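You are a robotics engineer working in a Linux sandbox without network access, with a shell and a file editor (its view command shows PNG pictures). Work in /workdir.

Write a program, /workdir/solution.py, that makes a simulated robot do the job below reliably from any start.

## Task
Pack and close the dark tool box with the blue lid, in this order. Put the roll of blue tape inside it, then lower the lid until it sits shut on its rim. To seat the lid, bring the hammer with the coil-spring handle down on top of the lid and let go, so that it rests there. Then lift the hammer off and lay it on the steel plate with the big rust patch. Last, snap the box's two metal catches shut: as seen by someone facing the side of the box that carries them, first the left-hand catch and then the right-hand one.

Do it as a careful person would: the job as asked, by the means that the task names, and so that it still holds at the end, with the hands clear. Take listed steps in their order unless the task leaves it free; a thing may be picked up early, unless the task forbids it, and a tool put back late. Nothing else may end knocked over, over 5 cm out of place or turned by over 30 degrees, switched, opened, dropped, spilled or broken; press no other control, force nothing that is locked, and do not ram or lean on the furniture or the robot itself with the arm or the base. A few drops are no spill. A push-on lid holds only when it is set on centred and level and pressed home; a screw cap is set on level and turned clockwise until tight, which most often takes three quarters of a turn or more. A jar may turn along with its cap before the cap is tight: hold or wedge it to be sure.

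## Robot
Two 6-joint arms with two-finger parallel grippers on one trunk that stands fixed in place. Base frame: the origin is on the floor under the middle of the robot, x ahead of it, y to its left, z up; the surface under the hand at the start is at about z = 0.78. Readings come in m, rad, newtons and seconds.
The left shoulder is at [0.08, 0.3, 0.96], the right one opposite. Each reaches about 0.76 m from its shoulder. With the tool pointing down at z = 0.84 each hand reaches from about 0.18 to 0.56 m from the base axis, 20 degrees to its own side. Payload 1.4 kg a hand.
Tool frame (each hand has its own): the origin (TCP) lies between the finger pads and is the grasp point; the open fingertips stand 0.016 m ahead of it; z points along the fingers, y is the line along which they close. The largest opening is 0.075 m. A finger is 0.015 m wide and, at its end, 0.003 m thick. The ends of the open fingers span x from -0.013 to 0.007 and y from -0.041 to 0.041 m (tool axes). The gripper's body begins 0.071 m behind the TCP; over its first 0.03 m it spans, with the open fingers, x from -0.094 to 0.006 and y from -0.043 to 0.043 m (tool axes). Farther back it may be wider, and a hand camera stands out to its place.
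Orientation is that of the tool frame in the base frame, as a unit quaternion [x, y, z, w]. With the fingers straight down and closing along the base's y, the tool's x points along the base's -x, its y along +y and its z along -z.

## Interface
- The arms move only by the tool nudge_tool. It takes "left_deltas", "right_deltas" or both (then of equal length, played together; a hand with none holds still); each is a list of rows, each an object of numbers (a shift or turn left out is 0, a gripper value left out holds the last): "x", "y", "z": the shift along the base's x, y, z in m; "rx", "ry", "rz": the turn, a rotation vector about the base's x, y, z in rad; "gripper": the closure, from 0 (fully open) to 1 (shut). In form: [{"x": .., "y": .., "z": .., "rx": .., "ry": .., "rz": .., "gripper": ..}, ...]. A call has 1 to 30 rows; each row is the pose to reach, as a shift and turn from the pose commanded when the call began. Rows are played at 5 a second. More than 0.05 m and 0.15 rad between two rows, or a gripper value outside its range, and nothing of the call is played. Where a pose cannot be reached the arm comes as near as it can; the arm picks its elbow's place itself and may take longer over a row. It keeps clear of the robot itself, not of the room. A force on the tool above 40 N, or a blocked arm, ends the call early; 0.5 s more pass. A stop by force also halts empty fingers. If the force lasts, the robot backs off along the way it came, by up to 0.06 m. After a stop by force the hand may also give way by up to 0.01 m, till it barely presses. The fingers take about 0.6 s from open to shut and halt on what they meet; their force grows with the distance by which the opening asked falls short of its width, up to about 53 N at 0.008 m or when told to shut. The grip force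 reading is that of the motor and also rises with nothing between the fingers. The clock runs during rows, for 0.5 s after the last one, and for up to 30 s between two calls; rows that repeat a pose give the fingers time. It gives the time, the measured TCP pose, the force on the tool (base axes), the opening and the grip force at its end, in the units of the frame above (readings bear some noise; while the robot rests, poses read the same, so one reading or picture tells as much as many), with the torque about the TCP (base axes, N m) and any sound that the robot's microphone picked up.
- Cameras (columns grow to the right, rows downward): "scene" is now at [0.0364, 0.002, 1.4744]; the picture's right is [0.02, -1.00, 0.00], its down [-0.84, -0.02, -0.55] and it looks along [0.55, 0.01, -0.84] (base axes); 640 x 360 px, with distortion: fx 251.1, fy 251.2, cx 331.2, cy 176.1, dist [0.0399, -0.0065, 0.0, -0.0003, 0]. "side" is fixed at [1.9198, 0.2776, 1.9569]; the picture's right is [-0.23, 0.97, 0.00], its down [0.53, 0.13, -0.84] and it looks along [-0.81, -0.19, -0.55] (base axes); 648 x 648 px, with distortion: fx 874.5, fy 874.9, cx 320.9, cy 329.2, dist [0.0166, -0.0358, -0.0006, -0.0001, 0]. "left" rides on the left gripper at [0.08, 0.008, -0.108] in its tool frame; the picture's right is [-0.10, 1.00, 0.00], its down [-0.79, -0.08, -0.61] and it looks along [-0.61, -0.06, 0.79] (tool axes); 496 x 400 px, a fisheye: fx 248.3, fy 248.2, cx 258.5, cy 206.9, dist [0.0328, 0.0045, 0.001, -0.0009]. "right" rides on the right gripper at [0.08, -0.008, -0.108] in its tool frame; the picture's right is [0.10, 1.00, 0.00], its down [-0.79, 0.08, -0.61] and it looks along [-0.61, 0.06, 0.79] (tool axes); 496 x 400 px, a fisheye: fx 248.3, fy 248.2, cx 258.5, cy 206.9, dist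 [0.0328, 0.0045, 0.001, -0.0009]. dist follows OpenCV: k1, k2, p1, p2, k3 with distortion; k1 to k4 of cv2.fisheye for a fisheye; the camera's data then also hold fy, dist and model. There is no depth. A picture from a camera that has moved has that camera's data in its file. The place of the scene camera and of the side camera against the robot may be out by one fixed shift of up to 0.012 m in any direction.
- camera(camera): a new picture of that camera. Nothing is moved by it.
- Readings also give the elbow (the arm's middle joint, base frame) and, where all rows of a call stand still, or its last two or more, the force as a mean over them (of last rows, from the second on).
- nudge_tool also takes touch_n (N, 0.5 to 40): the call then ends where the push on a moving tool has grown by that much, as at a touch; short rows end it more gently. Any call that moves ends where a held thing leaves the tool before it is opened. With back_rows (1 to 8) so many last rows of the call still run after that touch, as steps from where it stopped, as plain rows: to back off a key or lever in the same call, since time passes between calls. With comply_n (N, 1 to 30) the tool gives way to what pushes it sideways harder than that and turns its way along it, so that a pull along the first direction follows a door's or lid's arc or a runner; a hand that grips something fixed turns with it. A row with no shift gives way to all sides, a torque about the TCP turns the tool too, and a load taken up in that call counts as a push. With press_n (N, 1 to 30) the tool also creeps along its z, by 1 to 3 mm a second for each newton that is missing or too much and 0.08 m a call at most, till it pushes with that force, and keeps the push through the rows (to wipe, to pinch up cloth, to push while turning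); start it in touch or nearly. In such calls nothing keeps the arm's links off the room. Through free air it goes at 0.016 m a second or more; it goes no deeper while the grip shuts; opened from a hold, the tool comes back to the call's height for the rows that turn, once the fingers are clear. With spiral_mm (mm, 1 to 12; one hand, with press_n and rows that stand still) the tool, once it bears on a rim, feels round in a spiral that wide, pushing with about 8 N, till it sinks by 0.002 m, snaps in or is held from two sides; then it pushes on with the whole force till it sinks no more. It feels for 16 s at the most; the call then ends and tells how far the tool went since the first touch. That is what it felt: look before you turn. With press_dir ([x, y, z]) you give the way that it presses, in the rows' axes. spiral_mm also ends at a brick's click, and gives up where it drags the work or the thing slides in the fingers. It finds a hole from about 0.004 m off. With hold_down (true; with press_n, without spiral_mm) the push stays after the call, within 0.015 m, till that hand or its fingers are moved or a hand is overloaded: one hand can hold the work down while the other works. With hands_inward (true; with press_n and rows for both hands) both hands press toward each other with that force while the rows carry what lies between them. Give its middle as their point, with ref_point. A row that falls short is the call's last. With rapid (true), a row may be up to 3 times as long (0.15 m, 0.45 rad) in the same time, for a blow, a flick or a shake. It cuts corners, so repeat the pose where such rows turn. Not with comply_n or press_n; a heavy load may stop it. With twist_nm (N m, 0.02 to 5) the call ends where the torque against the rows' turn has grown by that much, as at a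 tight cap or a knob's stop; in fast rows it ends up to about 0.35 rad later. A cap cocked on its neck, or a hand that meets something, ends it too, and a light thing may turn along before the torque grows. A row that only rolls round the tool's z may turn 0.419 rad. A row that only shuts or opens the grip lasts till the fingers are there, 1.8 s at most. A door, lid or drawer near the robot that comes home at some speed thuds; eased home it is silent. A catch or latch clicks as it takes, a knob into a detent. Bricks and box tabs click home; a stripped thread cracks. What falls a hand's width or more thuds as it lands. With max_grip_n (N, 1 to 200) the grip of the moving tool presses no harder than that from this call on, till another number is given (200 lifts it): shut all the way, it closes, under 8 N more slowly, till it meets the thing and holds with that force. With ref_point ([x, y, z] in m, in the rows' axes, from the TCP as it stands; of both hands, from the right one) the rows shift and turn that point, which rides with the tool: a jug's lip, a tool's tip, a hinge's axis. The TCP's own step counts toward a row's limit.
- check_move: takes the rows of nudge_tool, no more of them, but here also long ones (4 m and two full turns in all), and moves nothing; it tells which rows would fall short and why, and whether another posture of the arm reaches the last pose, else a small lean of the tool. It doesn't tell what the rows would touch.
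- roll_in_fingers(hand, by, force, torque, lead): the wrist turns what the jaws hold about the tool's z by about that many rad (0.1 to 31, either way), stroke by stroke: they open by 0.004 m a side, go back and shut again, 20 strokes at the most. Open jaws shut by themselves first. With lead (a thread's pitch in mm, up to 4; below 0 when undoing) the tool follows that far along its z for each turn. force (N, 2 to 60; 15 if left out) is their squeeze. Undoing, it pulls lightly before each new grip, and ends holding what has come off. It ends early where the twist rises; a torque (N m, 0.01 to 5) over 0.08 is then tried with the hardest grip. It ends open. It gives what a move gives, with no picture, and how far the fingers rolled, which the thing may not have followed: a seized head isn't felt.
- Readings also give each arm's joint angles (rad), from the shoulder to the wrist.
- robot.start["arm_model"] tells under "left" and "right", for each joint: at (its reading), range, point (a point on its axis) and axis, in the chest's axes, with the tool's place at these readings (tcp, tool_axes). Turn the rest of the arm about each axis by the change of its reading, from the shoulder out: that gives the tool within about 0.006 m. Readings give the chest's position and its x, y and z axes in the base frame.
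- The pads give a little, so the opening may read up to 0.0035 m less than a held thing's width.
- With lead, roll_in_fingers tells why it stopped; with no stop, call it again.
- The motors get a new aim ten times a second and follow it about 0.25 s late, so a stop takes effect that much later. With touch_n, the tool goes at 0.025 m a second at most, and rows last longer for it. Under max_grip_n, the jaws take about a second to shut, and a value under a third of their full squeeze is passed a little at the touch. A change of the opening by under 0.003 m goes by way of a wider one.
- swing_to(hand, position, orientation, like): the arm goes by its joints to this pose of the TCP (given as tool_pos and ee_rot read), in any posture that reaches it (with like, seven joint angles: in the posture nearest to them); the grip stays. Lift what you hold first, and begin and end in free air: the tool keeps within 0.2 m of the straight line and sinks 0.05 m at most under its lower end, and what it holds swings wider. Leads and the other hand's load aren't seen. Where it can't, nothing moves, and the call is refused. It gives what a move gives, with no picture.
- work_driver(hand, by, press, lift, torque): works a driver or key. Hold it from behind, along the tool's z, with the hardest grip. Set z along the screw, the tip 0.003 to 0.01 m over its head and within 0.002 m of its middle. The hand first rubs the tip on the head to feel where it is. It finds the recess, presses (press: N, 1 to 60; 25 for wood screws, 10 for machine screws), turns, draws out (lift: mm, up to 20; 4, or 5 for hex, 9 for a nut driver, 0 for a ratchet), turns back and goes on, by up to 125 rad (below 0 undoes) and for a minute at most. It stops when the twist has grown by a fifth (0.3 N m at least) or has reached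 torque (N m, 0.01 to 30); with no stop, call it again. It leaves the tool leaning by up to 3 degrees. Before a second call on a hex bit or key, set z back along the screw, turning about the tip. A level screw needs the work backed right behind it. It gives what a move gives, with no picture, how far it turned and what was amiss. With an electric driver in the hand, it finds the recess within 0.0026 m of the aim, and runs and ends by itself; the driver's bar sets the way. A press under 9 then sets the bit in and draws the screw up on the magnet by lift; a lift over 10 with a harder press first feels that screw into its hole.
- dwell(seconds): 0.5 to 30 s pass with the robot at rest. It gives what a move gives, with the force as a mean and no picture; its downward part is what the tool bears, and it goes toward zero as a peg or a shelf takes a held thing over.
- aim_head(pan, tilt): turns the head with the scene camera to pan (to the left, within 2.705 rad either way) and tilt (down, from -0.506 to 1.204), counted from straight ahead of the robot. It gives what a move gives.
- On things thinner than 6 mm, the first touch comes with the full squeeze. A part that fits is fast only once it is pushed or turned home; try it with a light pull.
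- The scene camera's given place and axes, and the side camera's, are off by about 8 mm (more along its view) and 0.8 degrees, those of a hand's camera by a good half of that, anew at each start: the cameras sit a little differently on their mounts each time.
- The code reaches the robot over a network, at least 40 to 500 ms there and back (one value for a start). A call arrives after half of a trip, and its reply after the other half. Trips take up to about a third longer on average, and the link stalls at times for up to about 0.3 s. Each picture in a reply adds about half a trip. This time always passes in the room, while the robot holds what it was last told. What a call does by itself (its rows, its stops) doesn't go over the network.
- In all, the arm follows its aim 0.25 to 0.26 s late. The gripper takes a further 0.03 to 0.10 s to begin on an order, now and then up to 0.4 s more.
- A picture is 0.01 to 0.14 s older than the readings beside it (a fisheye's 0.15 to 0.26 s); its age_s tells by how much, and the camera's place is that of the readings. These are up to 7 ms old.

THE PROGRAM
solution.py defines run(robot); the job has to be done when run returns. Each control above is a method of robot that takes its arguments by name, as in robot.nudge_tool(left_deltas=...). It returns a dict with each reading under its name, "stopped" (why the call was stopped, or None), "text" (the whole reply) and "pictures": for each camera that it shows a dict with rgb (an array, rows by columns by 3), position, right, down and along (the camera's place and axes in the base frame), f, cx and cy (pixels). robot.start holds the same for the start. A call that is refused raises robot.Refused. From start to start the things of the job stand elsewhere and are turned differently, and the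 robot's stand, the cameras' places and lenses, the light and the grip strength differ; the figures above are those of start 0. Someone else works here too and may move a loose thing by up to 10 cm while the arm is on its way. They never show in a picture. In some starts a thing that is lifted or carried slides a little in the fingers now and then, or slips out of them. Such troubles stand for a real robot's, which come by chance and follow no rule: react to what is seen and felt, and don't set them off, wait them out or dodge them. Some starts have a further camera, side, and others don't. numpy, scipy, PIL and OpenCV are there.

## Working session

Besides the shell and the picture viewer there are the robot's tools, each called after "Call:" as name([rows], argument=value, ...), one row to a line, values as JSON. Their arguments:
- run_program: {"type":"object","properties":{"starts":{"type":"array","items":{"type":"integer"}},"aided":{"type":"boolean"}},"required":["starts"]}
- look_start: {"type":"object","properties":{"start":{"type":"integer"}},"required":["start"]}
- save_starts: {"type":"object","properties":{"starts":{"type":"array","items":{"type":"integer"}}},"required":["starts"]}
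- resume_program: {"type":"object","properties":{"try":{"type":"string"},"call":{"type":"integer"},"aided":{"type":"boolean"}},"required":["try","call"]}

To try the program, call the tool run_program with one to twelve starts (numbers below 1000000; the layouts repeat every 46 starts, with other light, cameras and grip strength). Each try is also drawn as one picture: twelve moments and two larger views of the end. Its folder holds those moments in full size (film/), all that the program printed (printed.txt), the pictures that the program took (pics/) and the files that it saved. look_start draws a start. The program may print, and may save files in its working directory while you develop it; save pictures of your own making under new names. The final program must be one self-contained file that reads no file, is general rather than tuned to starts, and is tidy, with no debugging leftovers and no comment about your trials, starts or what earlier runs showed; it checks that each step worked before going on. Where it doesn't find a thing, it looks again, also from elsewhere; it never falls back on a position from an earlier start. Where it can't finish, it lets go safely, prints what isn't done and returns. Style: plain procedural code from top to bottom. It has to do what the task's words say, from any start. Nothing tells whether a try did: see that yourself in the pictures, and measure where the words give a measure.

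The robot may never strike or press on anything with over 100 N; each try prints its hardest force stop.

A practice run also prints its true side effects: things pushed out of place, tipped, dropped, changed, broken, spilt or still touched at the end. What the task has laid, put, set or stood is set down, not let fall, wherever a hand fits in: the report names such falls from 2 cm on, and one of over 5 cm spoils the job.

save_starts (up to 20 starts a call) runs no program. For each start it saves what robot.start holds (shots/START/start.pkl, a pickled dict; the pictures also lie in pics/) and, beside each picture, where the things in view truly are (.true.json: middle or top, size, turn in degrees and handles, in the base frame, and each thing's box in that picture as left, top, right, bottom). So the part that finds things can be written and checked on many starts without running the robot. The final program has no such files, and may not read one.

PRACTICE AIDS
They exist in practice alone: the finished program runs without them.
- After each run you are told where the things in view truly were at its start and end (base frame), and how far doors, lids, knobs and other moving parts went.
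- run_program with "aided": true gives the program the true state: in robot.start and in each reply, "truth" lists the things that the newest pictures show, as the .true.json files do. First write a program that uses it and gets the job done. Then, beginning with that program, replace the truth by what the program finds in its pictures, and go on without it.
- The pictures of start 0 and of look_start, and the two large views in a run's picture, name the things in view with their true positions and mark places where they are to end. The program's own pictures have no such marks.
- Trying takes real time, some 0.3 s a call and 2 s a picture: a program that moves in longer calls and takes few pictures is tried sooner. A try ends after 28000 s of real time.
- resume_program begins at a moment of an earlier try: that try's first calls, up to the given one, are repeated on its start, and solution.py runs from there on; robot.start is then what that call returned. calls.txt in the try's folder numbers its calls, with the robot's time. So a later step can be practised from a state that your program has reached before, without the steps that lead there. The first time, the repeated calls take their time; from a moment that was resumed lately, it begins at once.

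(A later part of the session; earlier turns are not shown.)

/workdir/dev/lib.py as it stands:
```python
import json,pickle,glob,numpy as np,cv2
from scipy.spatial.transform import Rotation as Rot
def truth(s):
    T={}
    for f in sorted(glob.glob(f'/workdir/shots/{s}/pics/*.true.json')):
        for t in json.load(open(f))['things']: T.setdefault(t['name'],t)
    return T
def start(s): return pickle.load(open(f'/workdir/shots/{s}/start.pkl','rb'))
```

View /workdir/dev/m0.png

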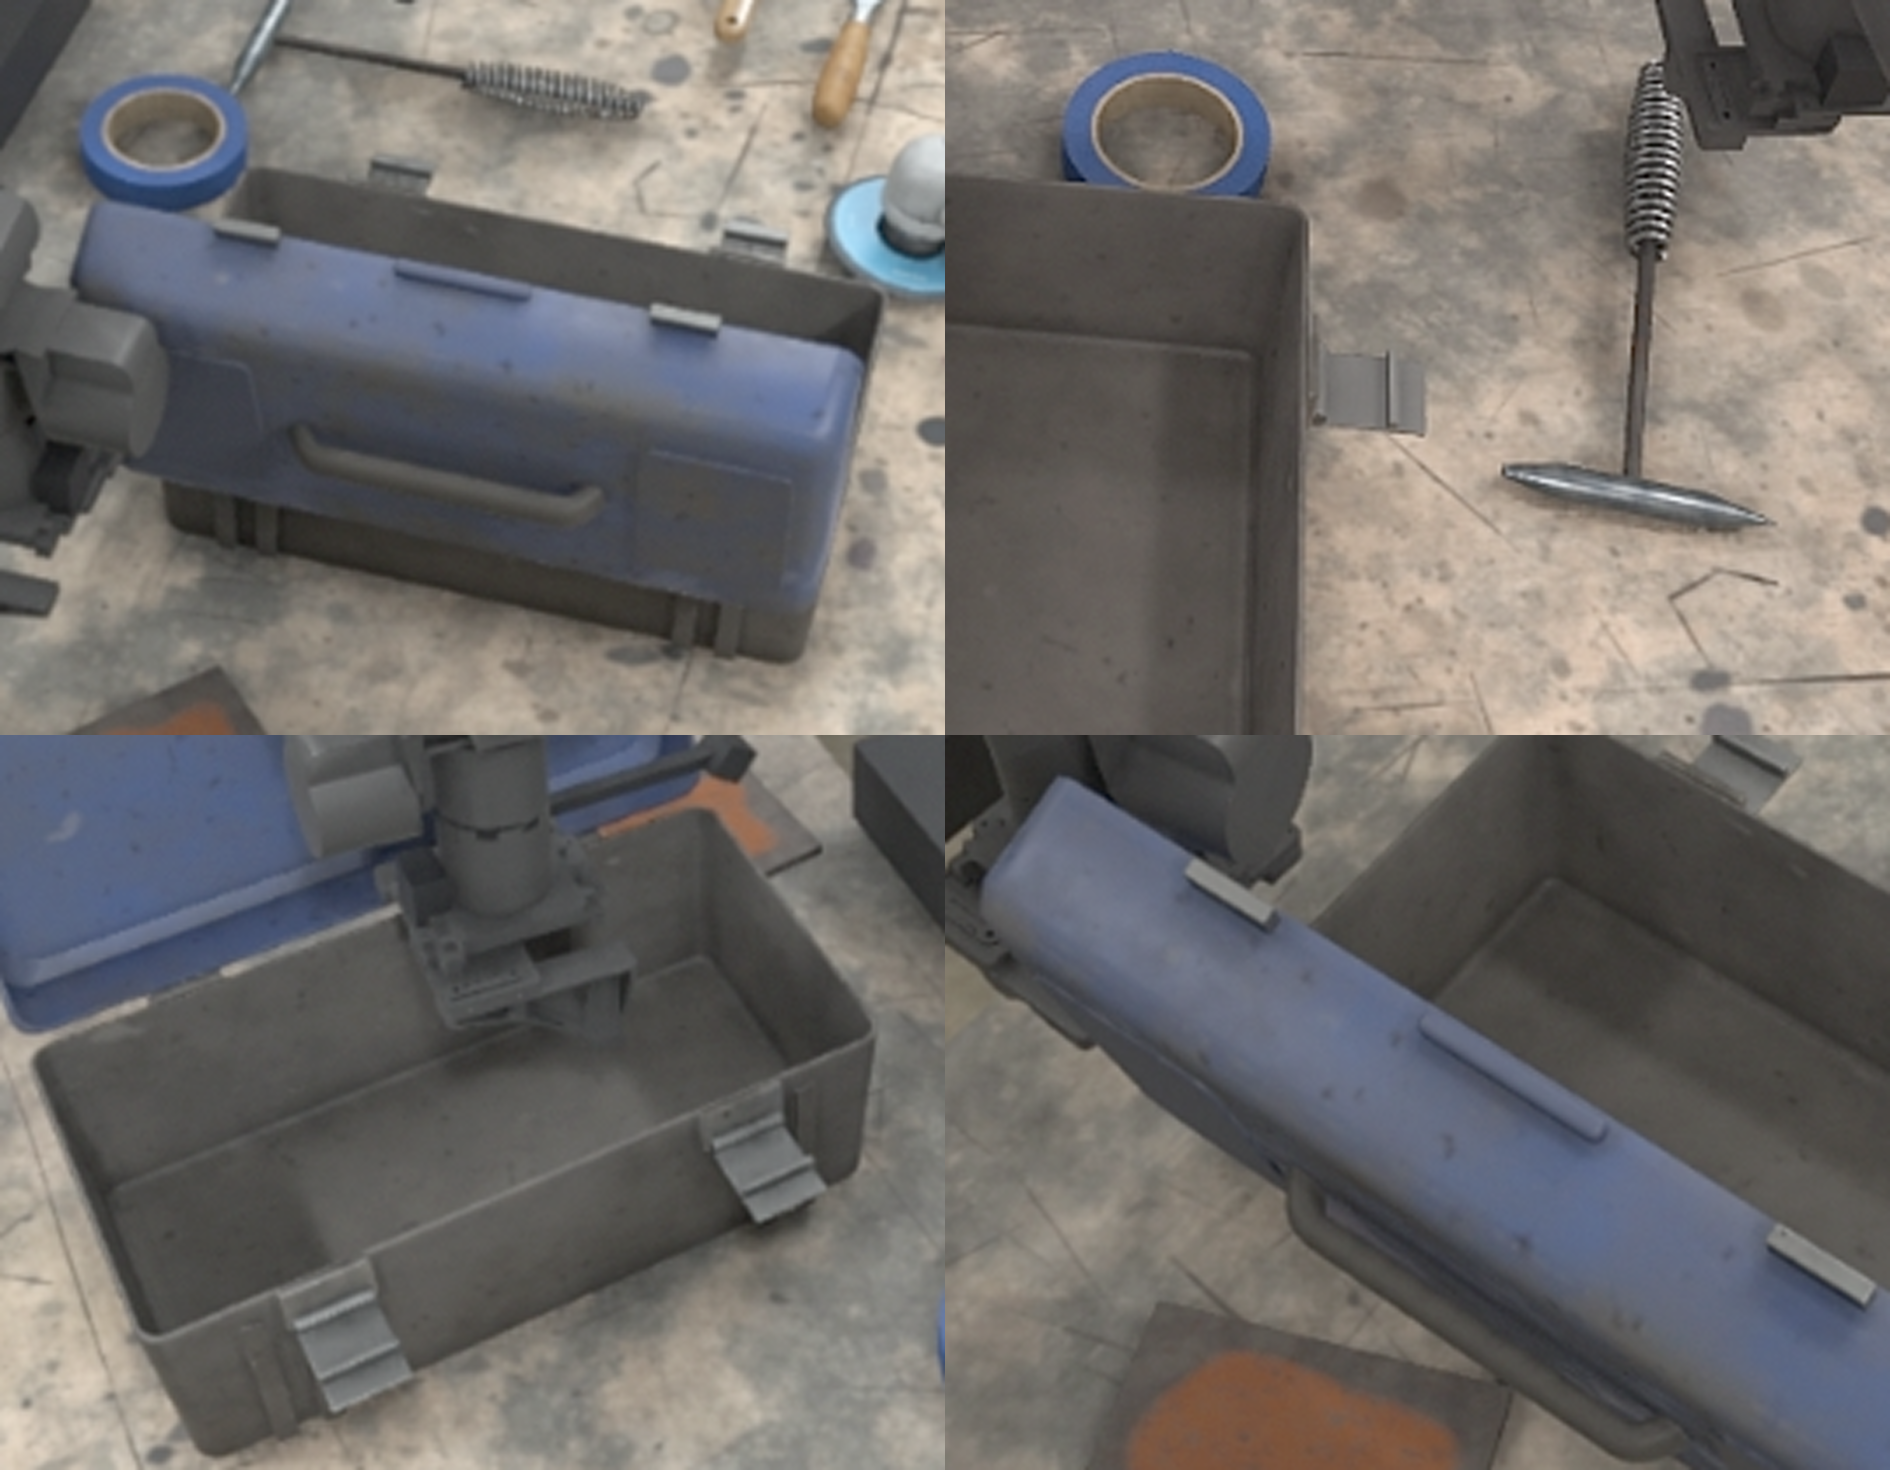

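```bash
cd /workdir; cat > solution.py <<'E'
import time, pickle, numpy as np
from scipy.spatial.transform import Rotation as Rot
def ori(yaw=0,pitch=0,roll=0):
    R0=np.diag([-1.,1,-1])
    return Rot.from_euler('z',yaw,degrees=True).as_matrix()@Rot.from_euler('y',-pitch,degrees=True).as_matrix()@R0@Rot.from_euler('z',roll,degrees=True).as_matrix()
def run(robot):
    log=[]
    def call(name,**k):
        t=time.time()
        try: r=getattr(robot,name)(**k)
        except robot.Refused as e:
            print(name,'refused',e); return None
        print(name,k if name!='nudge_tool' else '', 'real %.2f'%(time.time()-t),'pics',list(r.get('pictures',{})),'keys',[x for x in r if x not in robot.start])
        if len(log)<5: print(r['text'])
        else: print({x:r.get(x) for x in ('time','left_tool_pos','left_ee_rot','left_contact_force','stopped')})
        log.append((name,k,r)); return r
    print([x for x in dir(robot) if not x.startswith('_')])
    call('nudge_tool',left_deltas=[{'z':0.04*i} for i in range(1,4)])
    call('check_move',left_deltas=[{'x':0.1},{'x':0.3}])
    call('camera',camera='left')
    call('aim_head',pan=0.0,tilt=0.95)
    def sw(p,R):
        call('swing_to',hand='left',position=list(p),orientation=list(Rot.from_matrix(R).as_quat()))
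    sw((0.45,0.3,1.0),ori(0,20,0)); call('camera',camera='left');call('camera',camera='side')
    sw((0.5,0.22,0.95),ori(-10,20,0)); call('camera',camera='left');call('camera',camera='side')
    sw((0.45,0.25,0.95),ori(-60,15,0)); call('camera',camera='left');call('camera',camera='side')
    sw((0.55,0.22,0.93),ori(-60,25,0)); call('camera',camera='left');call('camera',camera='side')
    sw((0.55,0.3,1.1),ori(0,90,0)); call('camera',camera='left');call('camera',camera='side');call('camera',camera='scene')
    call('nudge_tool',left_deltas=[{'gripper':1.0}])
    call('camera',camera='left')
    sw((0.55,0.3,1.1),ori(0,90,90)); call('camera',camera='left');call('camera',camera='side');call('camera',camera='scene')
    sw((0.3,0.2,1.15),ori(-60,80,0)); call('camera',camera='left');call('camera',camera='side');call('camera',camera='scene')
    pickle.dump(log,open('log.pkl','wb'))
E
```

```text
(no output)
```

Call:
run_program(starts=[19], aided=true)

```text
start 19: the program ran to its end; ended at 17 s after 30 calls; force stops 0; side effects: none; picture: runs/004_start19/film.png
truly, at the start (base frame, m): masking tape middle [0.311, 0.18, 0.792], turned -155.0 degrees; tool box middle [0.683, -0.066, 0.841], turned -166.0 degrees; tool box lid middle [0.725, -0.235, 0.998], turned to 105.0 degrees (shut 0.0, open 105.0); chipping hammer middle [0.652, 0.247, 0.794], turned -83.0 degrees; rusty base plate middle [0.501, -0.391, 0.784], turned 17.0 degrees; left tool box catch middle [0.76, 0.087, 0.879], turned to 90.0 degrees (shut 0.0, open 90.0); right tool box catch middle [0.543, 0.033, 0.879], turned to 90.0 degrees (shut 0.0, open 90.0); fine grinding disc middle [0.548, 0.52, 0.789], turned 120.0 degrees; small bolt middle [0.424, 0.6, 0.784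], turned 90.0 degrees; small bolt middle [0.464, 0.6, 0.784], turned 90.0 degrees; tube offcut middle [0.645, -0.5, 0.792], turned -170.0 degrees; wire brush middle [0.7, 0.55, 0.8], turned 90.0 degrees; fibre sanding disc middle [0.568, 0.681, 0.782], turned 120.0 degrees; fibre sanding disc middle [0.559, 0.691, 0.784], turned 160.0 degrees
truly, at the end (base frame, m): masking tape middle [0.311, 0.18, 0.792], turned -155.0 degrees; tool box middle [0.683, -0.066, 0.841], turned -166.0 degrees; tool box lid middle [0.725, -0.235, 0.998], turned to 105.0 degrees (shut 0.0, open 105.0); chipping hammer middle [0.652, 0.247, 0.794], turned -83.0 degrees; rusty base plate middle [0.501, -0.391, 0.784], turned 17.0 degrees; left tool box catch middle [0.76, 0.087, 0.879], turned to 90.0 degrees (shut 0.0, open 90.0); right tool box catch middle [0.543, 0.033, 0.879], turned to 90.0 degrees (shut 0.0, open 90.0); tube offcut middle [0.56, -0.52, 0.792], turned 110.0 degrees; tube offcut middle [0.645, -0.5, 0.792], turned -170.0 degrees; tube offcut middle [0.6, -0.585, 0.792], turned 150.0 degrees
truly, parts that move: tool box lid turns from 0 (shut) to 105 (open) degrees: 105 at the start, 105 to 105 on the way, 105 at the end; left tool box catch turns from 0 (shut) to 90 (open) degrees: 90 at the start, 90 to 90 on the way, 90 at the end; right tool box catch turns from 0 (shut) to 90 (open) degrees: 90 at the start, 90 to 90 on the way, 90 at the end; spindle lock button slides from 0 (shut) to 4 (open) mm: -0 at the start, -0 to -0 on the way, -0 at the end
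aken']
{'time': None, 'left_tool_pos': None, 'left_ee_rot': None, 'left_contact_force': None, 'stopped': None}
camera {'camera': 'scene'} real 0.82 pics ['scene'] keys ['taken']
{'time': None, 'left_tool_pos': None, 'left_ee_rot': None, 'left_contact_force': None, 'stopped': None}
nudge_tool  real 0.76 pics [] keys ['left_mean force', 'right_mean force', "left joints allow a turn about the tool's z of"]
{'time': 12.3, 'left_tool_pos': [0.552, 0.2978, 1.0959], 'left_ee_rot': [0.003, 0.711, -0.002, 0.704], 'left_contact_force': [4.1, -0.1, 0.2], 'stopped': None}
camera {'camera': 'left'} real 1.60 pics ['left'] keys ['taken']
{'time': None, 'left_tool_pos': None, 'left_ee_rot': None, 'left_contact_force': None, 'stopped': None}
swing_to {'hand': 'left', 'position': [0.55, 0.3, 1.1], 'orientation': [np.float64(0.5), np.float64(0.5000000000000001), np.float64(0.4999999999999999), np.float64(0.5)]} real 1.00 pics [] keys []
{'time': 13.9, 'left_tool_pos': [0.5498, 0.3015, 1.1052], 'left_ee_rot': [0.498, 0.498, 0.5, 0.505], 'left_contact_force': [2.8, 0.2, 1.1], 'stopped': None}
camera {'camera': 'left'} real 1.15 pics ['left'] keys ['taken']
{'time': None, 'left_tool_pos': None, 'left_ee_rot': None, 'left_contact_force': None, 'stopped': None}
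camera {'camera': 'side'} real 1.32 pics ['side'] keys ['taken']
{'time': None, 'left_tool_pos': None, 'left_ee_rot': None, 'left_contact_force': None, 'stopped': None}
camera {'camera': 'scene'} real 1.04 pics ['scene'] keys ['taken']
{'time': None, 'left_tool_pos': None, 'left_ee_rot': None, 'left_contact_force': None, 'stopped': None}
swing_to {'hand': 'left', 'position': [0.3, 0.2, 1.15], 'orientation': [np.float64(0.38302222155948895), np.float64(0.6634139481689385), np.float64(-0.3213938048432696), np.float64(0.5566703992264194)]} real 0.94 pics [] keys []
{'time': 15.9, 'left_tool_pos': [0.3013, 0.1997, 1.1485], 'left_ee_rot': [0.384, 0.664, -0.317, 0.558], 'left_contact_force': [-0.9, -3.3, -3.3], 'stopped': None}
camera {'camera': 'left'} real 1.27 pics ['left'] keys ['taken']
{'time': None, 'left_tool_pos': None, 'left_ee_rot': None, 'left_contact_force': None, 'stopped': None}
camera {'camera': 'side'} real 1.03 pics ['side'] keys ['taken']
{'time': None, 'left_tool_pos': None, 'left_ee_rot': None, 'left_contact_force': None, 'stopped': None}
camera {'camera': 'scene'} real 1.00 pics ['scene'] keys ['taken']
{'time': None, 'left_tool_pos': None, 'left_ee_rot': None, 'left_contact_force': None, 'stopped': None}
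```

```bash
cd /workdir; ls runs/004_start19 runs/004_start19/pics; head -c 5000 runs/004_start19/printed.txt; cat runs/004_start19/calls.txt | cut -c1-200 | head -12
```

```text
runs/004_start19:
calls.txt
film
film.png
log.pkl
pics
printed.txt
solution.py

runs/004_start19/pics:
000_left.json
000_left.png
000_right.json
000_right.png
000_scene.json
000_scene.png
000_side.json
000_side.png
003_left.json
003_left.png
006_left.json
006_left.png
007_side.json
007_side.png
010_left.json
010_left.png
011_side.json
011_side.png
013_left.json
013_left.png
014_side.json
014_side.png
016_left.json
016_left.png
017_side.json
017_side.png
020_left.json
020_left.png
021_side.json
021_side.png
022_scene.json
022_scene.png
024_left.json
024_left.png
026_left.json
026_left.png
027_side.json
027_side.png
028_scene.json
028_scene.png
030_left.json
030_left.png
031_side.json
031_side.png
032_scene.json
032_scene.png
['Refused', 'start']
nudge_tool  real 1.02 pics [] keys ["left joints allow a turn about the tool's z of"]
time: 1.3
left_tool_pos: [0.396, 0.2996, 1.004]
left_ee_rot: [0.005, 1.0, 0.003, -0.003]
left_contact_force: [-1.5, -1.1, -2.2]
left_wrist_torque: [-0.01, -0.02, 0.05]
left_width: 0.0751
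left_finger_force: 0.1
left_joint angles: [0.005, 0.447, 0.0, 1.182, 1.52, 1.576, -0.005]
left_elbow: [0.1945, 0.2999, 1.1997]
right_tool_pos: [0.3071, -0.3005, 0.8846]
right_ee_rot: [0.001, 1.0, 0.004, 0.003]
right_contact_force: [-0.6, 0.0, 1.3]
right_wrist_torque: [0.0, -0.02, -0.01]
right_width: 0.0753
right_finger_force: 0.1
right_joint angles: [-0.005, 0.136, 0.0, 2.066, 0.932, 1.564, -0.005]
right_elbow: [0.1142, -0.2997, 1.2216]
left joints allow a turn about the tool's z of: [2.094, -2.094]
chest position: [-0.0001, 0.0001, 0.96]
chest axes: [[1.0, 0.0, 0.0], [0.0, 1.0, 0.0], [0.0, 0.0, 1.0]]
head pan, tilt: [-0.028, 0.897]
check_move {'left_deltas': [{'x': 0.1}, {'x': 0.3}]} real 0.28 pics [] keys ['left hand would fall short']
left hand would fall short: row 1, 2 (row 1: joint 4 at its end (1 is at the shoulder); short by 0.093 m and 0.0 rad; no clear posture reaches the last pose from here)
camera {'camera': 'left'} real 1.72 pics ['left'] keys ['taken']
taken
aim_head {'pan': 0.0, 'tilt': 0.95} real 0.71 pics [] keys []
time: 2.8
left_tool_pos: [0.396, 0.2996, 1.0041]
left_ee_rot: [0.005, 1.0, 0.003, -0.003]
left_contact_force: [-0.8, -1.3, -1.9]
left_wrist_torque: [-0.01, -0.02, 0.02]
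left_width: 0.0751
left_finger_force: 0.0
left_joint angles: [0.005, 0.445, 0.0, 1.182, 1.52, 1.576, -0.005]
left_elbow: [0.1945, 0.2999, 1.1997]
right_tool_pos: [0.3071, -0.3005, 0.8846]
right_ee_rot: [0.001, 1.0, 0.004, 0.003]
right_contact_force: [-0.4, -1.6, -0.4]
right_wrist_torque: [0.0, 0.04, 0.0]
right_width: 0.0753
right_finger_force: 0.1
right_joint angles: [-0.005, 0.136, 0.0, 2.066, 0.932, 1.564, -0.005]
right_elbow: [0.1142, -0.2997, 1.2216]
chest position: [-0.0001, 0.0001, 0.96]
chest axes: [[1.0, 0.0, 0.0], [0.0, 1.0, 0.0], [0.0, 0.0, 1.0]]
head pan, tilt: [-0.002, 0.951]
swing_to {'hand': 'left', 'position': [0.45, 0.3, 1.0], 'orientation': [np.float64(0.0), np.float64(0.9848077530122081), np.float64(0.0), np.float64(0.17364817766693033)]} real 0.64 pics [] keys []
time: 3.8
left_tool_pos: [0.452, 0.2997, 0.9981]
left_ee_rot: [0.002, 0.986, 0.001, 0.168]
left_contact_force: [5.7, -0.2, 2.9]
left_wrist_torque: [0.06, 0.05, -0.03]
left_width: 0.0751
left_finger_force: 0.1
left_joint angles: [0.002, 0.321, 0.0, 1.377, 1.107, 1.574, -0.003]
left_elbow: [0.1635, 0.3007, 1.2104]
right_tool_pos: [0.3071, -0.3005, 0.8846]
right_ee_rot: [0.001, 1.0, 0.004, 0.003]
right_contact_force: [0.3, 0.2, 0.6]
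right_wrist_torque: [0.01, -0.03, 0.0]
right_width: 0.0753
right_finger_force: 0.1
right_joint angles: [-0.005, 0.136, 0.0, 2.066, 0.932, 1.564, -0.005]
right_elbow: [0.1142, -0.2997, 1.2216]
chest position: [-0.0001, 0.0001, 0.96]
chest axes: [[1.0, 0.0, 0.0], [0.0, 1.0, 0.0], [0.0, 0.0, 1.0]]
head pan, tilt: [-0.002, 0.951]
camera {'camera': 'left'} real 1.10 pics ['left'] keys ['taken']
{'time': None, 'left_tool_pos': None, 'left_ee_rot': None, 'left_contact_force': None, 'stopped': None}
camera {'camera': 'side'} real 1.13 pics ['side'] keys ['taken']
{'time': None, 'left_tool_pos': None, 'left_ee_rot': None, 'left_contact_force': None, 'stopped': None}
swing_to {'hand': 'left', 'position': [0.5, 0.22, 0.95], 'orientation': [np.float64(0.08583165117743129), np.float64(0.981060262190407), np.float64(-0.01513443590133862), np.float64(0.17298739392508947)]} real 1.09 pics [] keys []
{'time': 5.2, 'left_tool_pos': [0.4967, 0.2219, 0.9496], 'left_ee_rot': [0.087, 0.982, -0.014, 0.17], 'left_contact_force': [-6.8, 1.2, -2.8], 'stopped': None}
camera {'camera': 'left'} real 1.23 pics ['left'] keys ['taken']
{'time': None, 'left_tool_pos': None, 'left_ee_rot': None, 'left_contact_force': None, 'stopped': None}
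camera {'camera': 'side'} real 1.02 pics ['side'] keys ['taken']
{'time': None, 'left_tool_pos': None, 'left_ee_rot': None, 'left_contact_force': None, 'stopped': None}
swing_to {'hand': 'left', 'position': [0.45, 0.25, 0.95], 'orientation': [np.float64(0.4957224306869052), np.float64(0.858616436401261), np.float64(-0.06526309611002579), np.float64(0.11303899832181544)]} real 0.80 pics [] keys []
{'time': 6.8, 'left_tool_pos': [0.4514, 0.2494, 0.947], 'left_ee_rot': [0.494, 0.86, -0.064, 0.109], 'left_contact_force': [-4.4, -0.7, -1.9], 'stopped': None}
camera {'camera': 'left'} real 1.01 pics ['left'] keys ['taken']
{'time': None, 'left_tool_pos': None, 'left_ee_rot': None, 'left_contact_force': None, 'stopped': None}
camera {'camera': 'side'} real 1.00 pics ['side'] keys ['taken']
{'time': None, 'left_tool_pos': None, 'left_ee_rot': None, 'left_contact_force': None, 'stopped': None}
swing_to {'hand': 'left', 'position': [0.55, 0.22, 0.93], 'orientation': [np.float64(0.4881480035599666), np.float64(0.8454971437791755),1 1.3 s nudge_tool
2 1.4 s check_move
3 1.6 s camera
4 2.8 s aim_head
5 3.8 s swing_to
6 3.9 s camera
7 4.1 s camera
8 5.2 s swing_to
9 5.3 s camera
10 5.5 s camera
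11 6.8 s swing_to
12 6.9 s camera
```

```bash
cd /workdir; cat > dev/mont.py <<'E'
import sys,cv2,numpy as np
# mont.py out cols scale gamma files...
out,cols,sc,g=sys.argv[1],int(sys.argv[2]),float(sys.argv[3]),float(sys.argv[4])
ims=[]
for f in sys.argv[5:]:
    im=cv2.imread(f)
    im=np.clip(255*(im/255.)**g,0,255).astype(np.uint8)
    im=cv2.resize(im,None,fx=sc,fy=sc,interpolation=cv2.INTER_CUBIC if sc>1 else cv2.INTER_AREA)
    cv2.putText(im,'/'.join(f.split('/')[-3::2])[-28:],(3,14),0,0.5,(0,255,255),1)
    ims.append(im)
h=max(i.shape[0] for i in ims);w=max(i.shape[1] for i in ims)
ims=[cv2.copyMakeBorder(i,0,h-i.shape[0],0,w-i.shape[1],0) for i in ims]
while len(ims)%cols: ims.append(np.zeros_like(ims[0]))
cv2.imwrite(out,np.vstack([np.hstack(ims[i:i+cols]) for i in range(0,len(ims),cols)]))
E
P=runs/004_start19/pics; python3 dev/mont.py dev/m0.png 3 1.3 0.8 $P/006_left.png $P/010_left.png $P/013_left.png $P/016_left.png $P/024_left.png $P/030_left.png;  python3 dev/mont.py dev/m1.png 3 1 0.7 $P/011_side.png $P/017_side.png $P/021_side.png $P/027_side.png $P/031_side.png $P/032_scene.png
```

```text
(no output)
```

View /workdir/dev/m0.png

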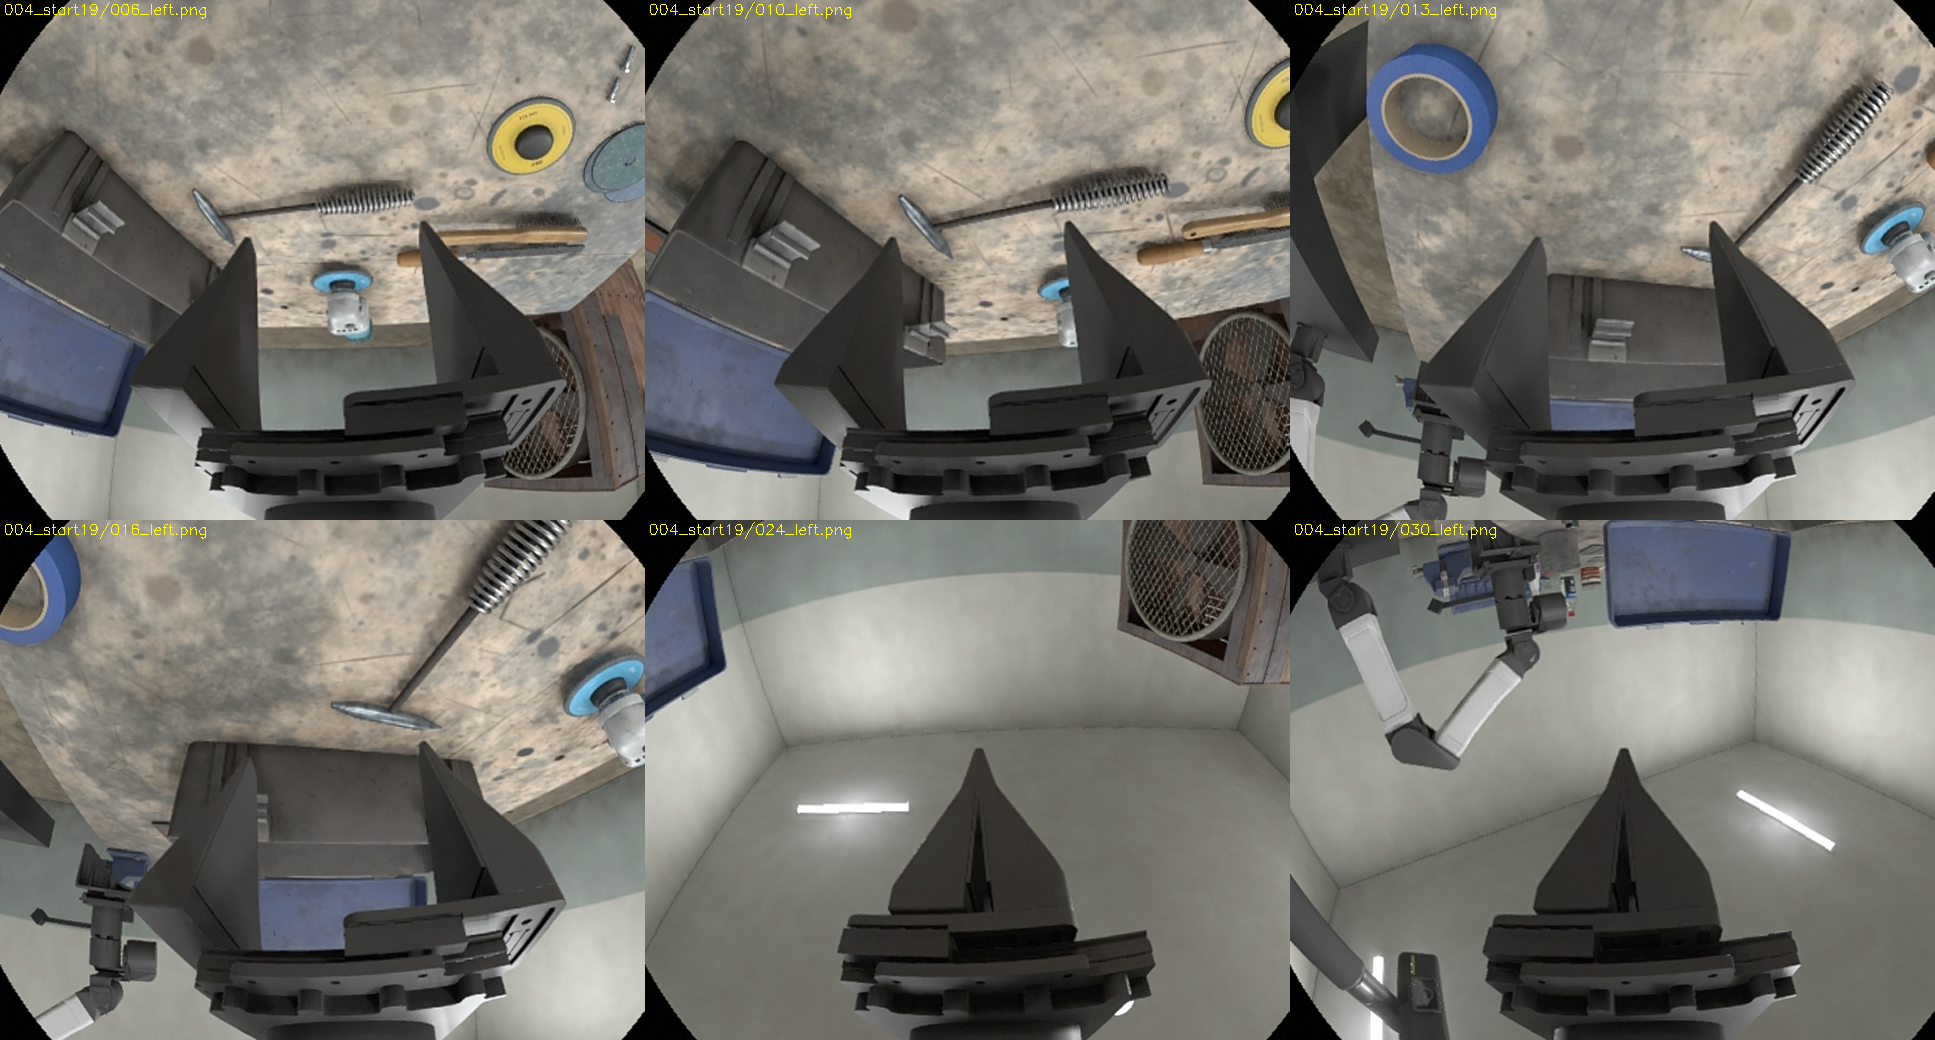

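View /workdir/dev/m1.png

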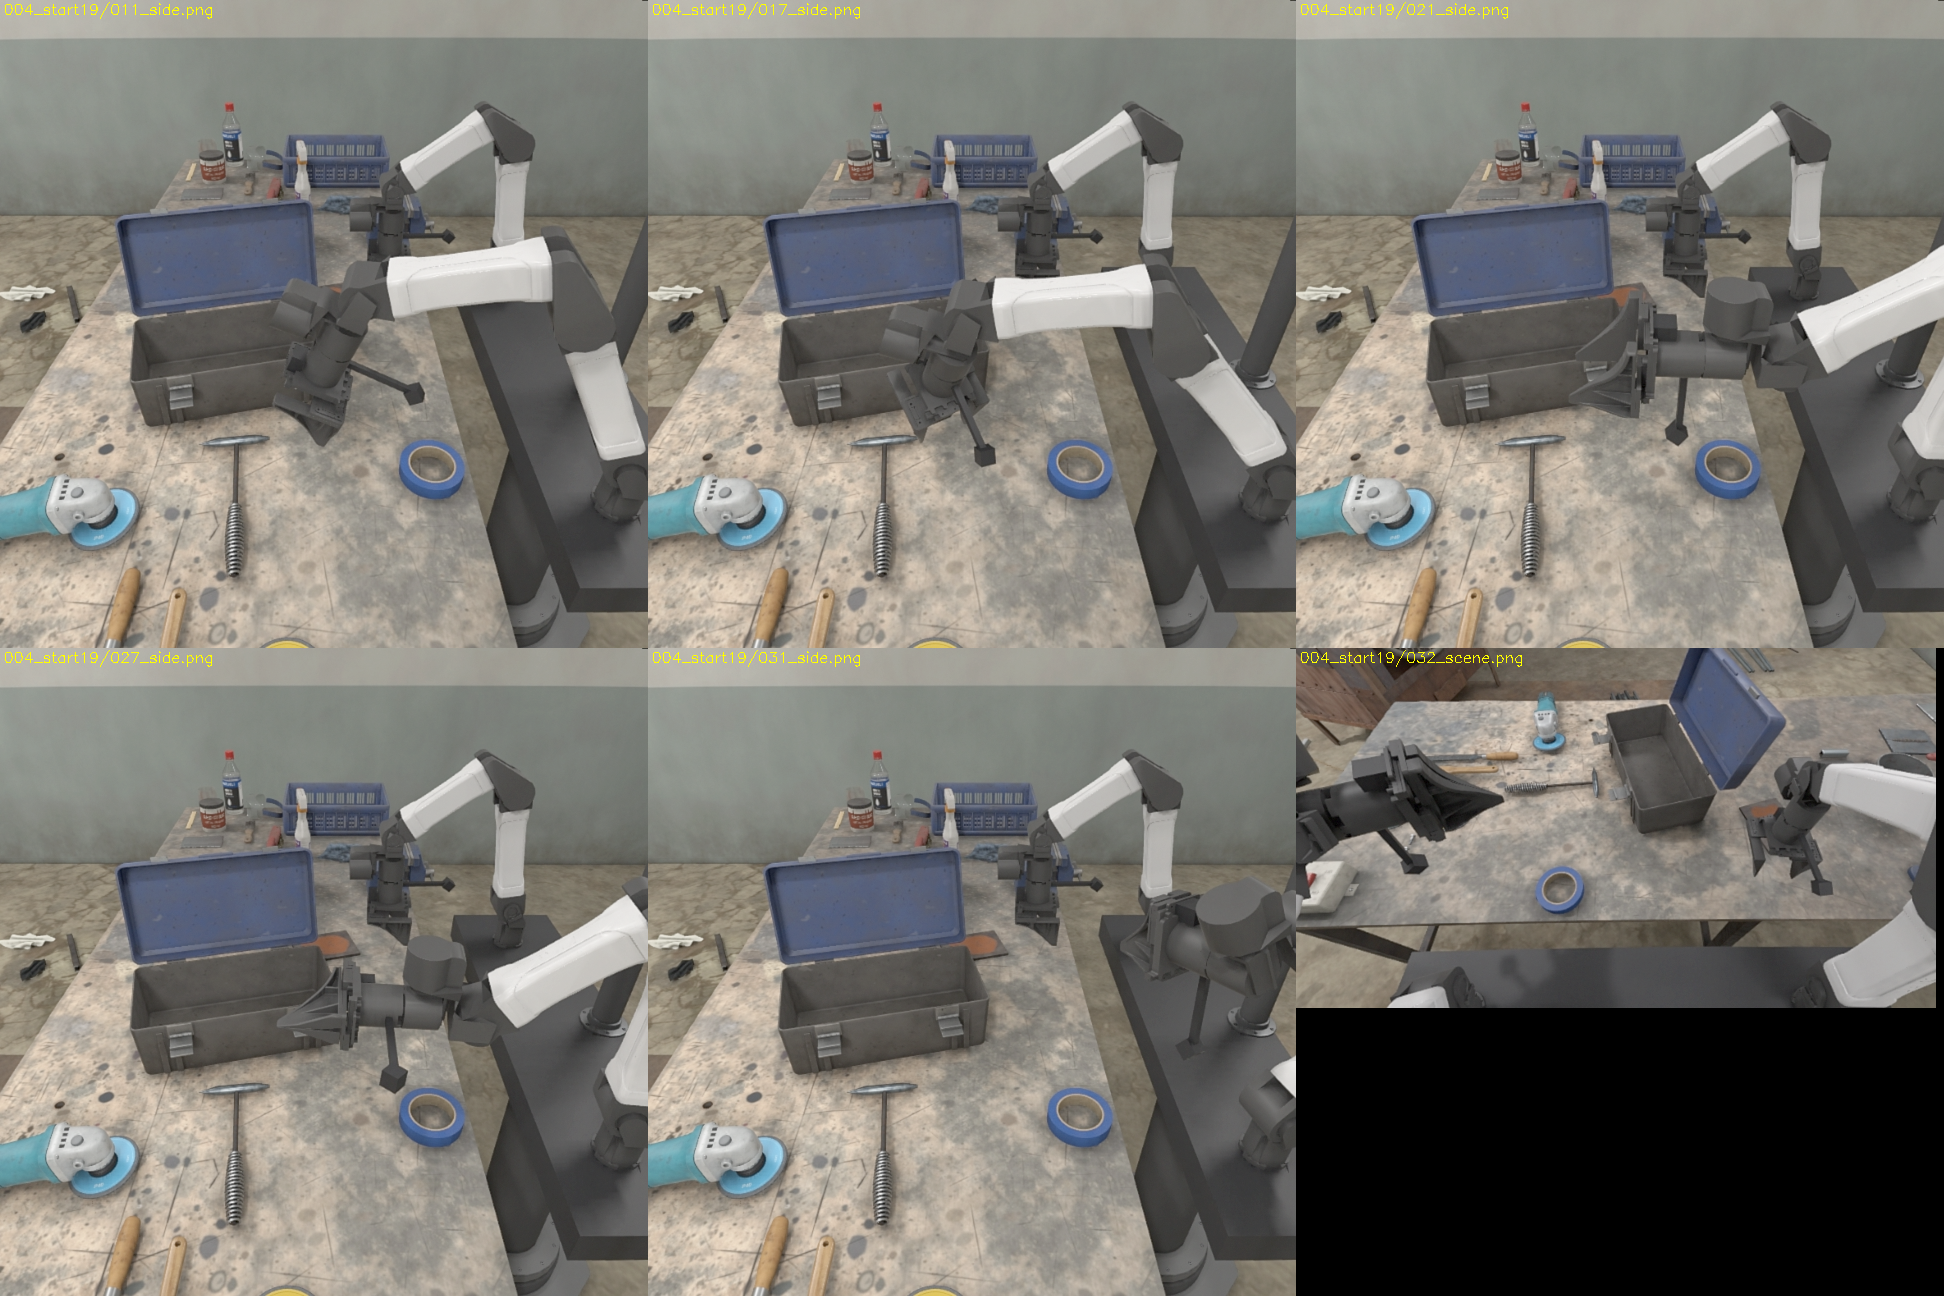

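```bash
cd /workdir; cat >> dev/lib.py <<'E'
def project(c,P):
    P=np.asarray(P,float); d=P-np.asarray(c['position'])
    x=d@np.asarray(c['right']);y=d@np.asarray(c['down']);z=d@np.asarray(c['along'])
    k=c['dist']
    if c['model']=='fisheye':
        r=np.hypot(x,y)+1e-12; t=np.arctan2(r,z);t2=t*t
        s=t*(1+t2*(k[0]+t2*(k[1]+t2*(k[2]+t2*k[3]))))/r; a=x*s;b=y*s
    else:
        x=x/z;y=y/z;r2=x*x+y*y;s=1+r2*(k[0]+r2*(k[1]+r2*k[4]))
        a=x*s+2*k[2]*x*y+k[3]*(r2+2*x*x);b=y*s+k[2]*(r2+2*y*y)+2*k[3]*x*y
    return np.stack([c['f']*a+c['cx'],c['fy']*b+c['cy']],-1)
def loadpic(path):
    c=json.load(open(path.replace('.png','.json')))
    c['rgb']=cv2.imread(path)[:,:,::-1].copy()
    for k in ('position','right','down','along','dist'): c[k]=np.array(c[k])
    return c
def rect(c,o,e1,e2,r1,r2,res,grid=0.02,g=0.7):
    a=np.arange(r1[0],r1[1],res);b=np.arange(r2[1],r2[0],-res)
    A,B=np.meshgrid(a,b)
    uv=project(c,np.asarray(o)+A[...,None]*np.asarray(e1)+B[...,None]*np.asarray(e2)).astype(np.float32)
    im=cv2.remap(np.ascontiguousarray(c['rgb'][:,:,::-1]),uv[...,0],uv[...,1],cv2.INTER_CUBIC)
    im=np.clip(255*(im/255.)**g,0,255).astype(np.uint8)
    if grid:
        for x in np.arange(np.ceil(r1[0]/grid),r1[1]/grid):
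            for y in np.arange(np.ceil(r2[0]/grid),r2[1]/grid):
                cv2.circle(im,(int(round((x*grid-r1[0])/res)),int(round((r2[1]-y*grid)/res))),3 if (x%5==0 and y%5==0) else 1,(0,0,255) if x==0 or y==0 else (0,255,255),-1)
    return im
def boxframe(T):
    b=T['tool box'];y=np.radians(b['yaw']+180)
    l=T['tool box lid']
    d=np.array(b['centre'][:2])-np.array(l['pivot'][:2])
    if 'left tool box catch' in T and 'right tool box catch' in T:
        d=np.array(T['left tool box catch']['pivot'])-np.array(T['right tool box catch']['pivot']); y=np.arctan2(d[1],d[0])
    return np.array([b['centre'][0],b['centre'][1],0]),np.array([np.cos(y),np.sin(y),0]),np.array([-np.sin(y),np.cos(y),0])
def tile(ims,cols):
    h=max(i.shape[0] for i in ims);w=max(i.shape[1] for i in ims)
    ims=[cv2.copyMakeBorder(i,0,h-i.shape[0],0,w-i.shape[1],0) for i in ims]
    while len(ims)%cols: ims.append(np.zeros_like(ims[0]))
    return np.vstack([np.hstack(ims[i:i+cols]) for i in range(0,len(ims),cols)])
E
python3 - <<'E'
import sys; sys.path.insert(0,'/workdir/dev')
from lib import *
Z=np.array([0,0,1.])
ims=[]
for s in (2,3):
    T=truth(s);c=start(s)['pictures']['side'];o,U,V=boxframe(T)
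    ims.append(rect(c,o+0.903*Z,U,V,(-.23,.23),(-.14,.19),0.0005))
for s in (2,5):
    T=truth(s);c=start(s)['pictures']['side'];h=T['chipping hammer'];y=np.radians(h['yaw'])
    ims.append(rect(c,h['centre'],[np.cos(y),np.sin(y),0],[-np.sin(y),np.cos(y),0],(-.18,.18),(-.1,.1),0.0004))
a=np.radians(105)
for s,n in ((19,0),(1,0.05)):
    T=truth(s);c=start(s)['pictures']['side'];o,U,V=boxframe(T)
    r=np.cos(a)*V+np.sin(a)*Z;N=-np.sin(a)*V+np.cos(a)*Z
    ims.append(rect(c,o+0.904*Z-0.106*V+n*N,U,r,(-.23,.23),(-.04,.26),0.0005))
cv2.imwrite('dev/m0.png',tile(ims,2))
E
```

```text
(no output)
```

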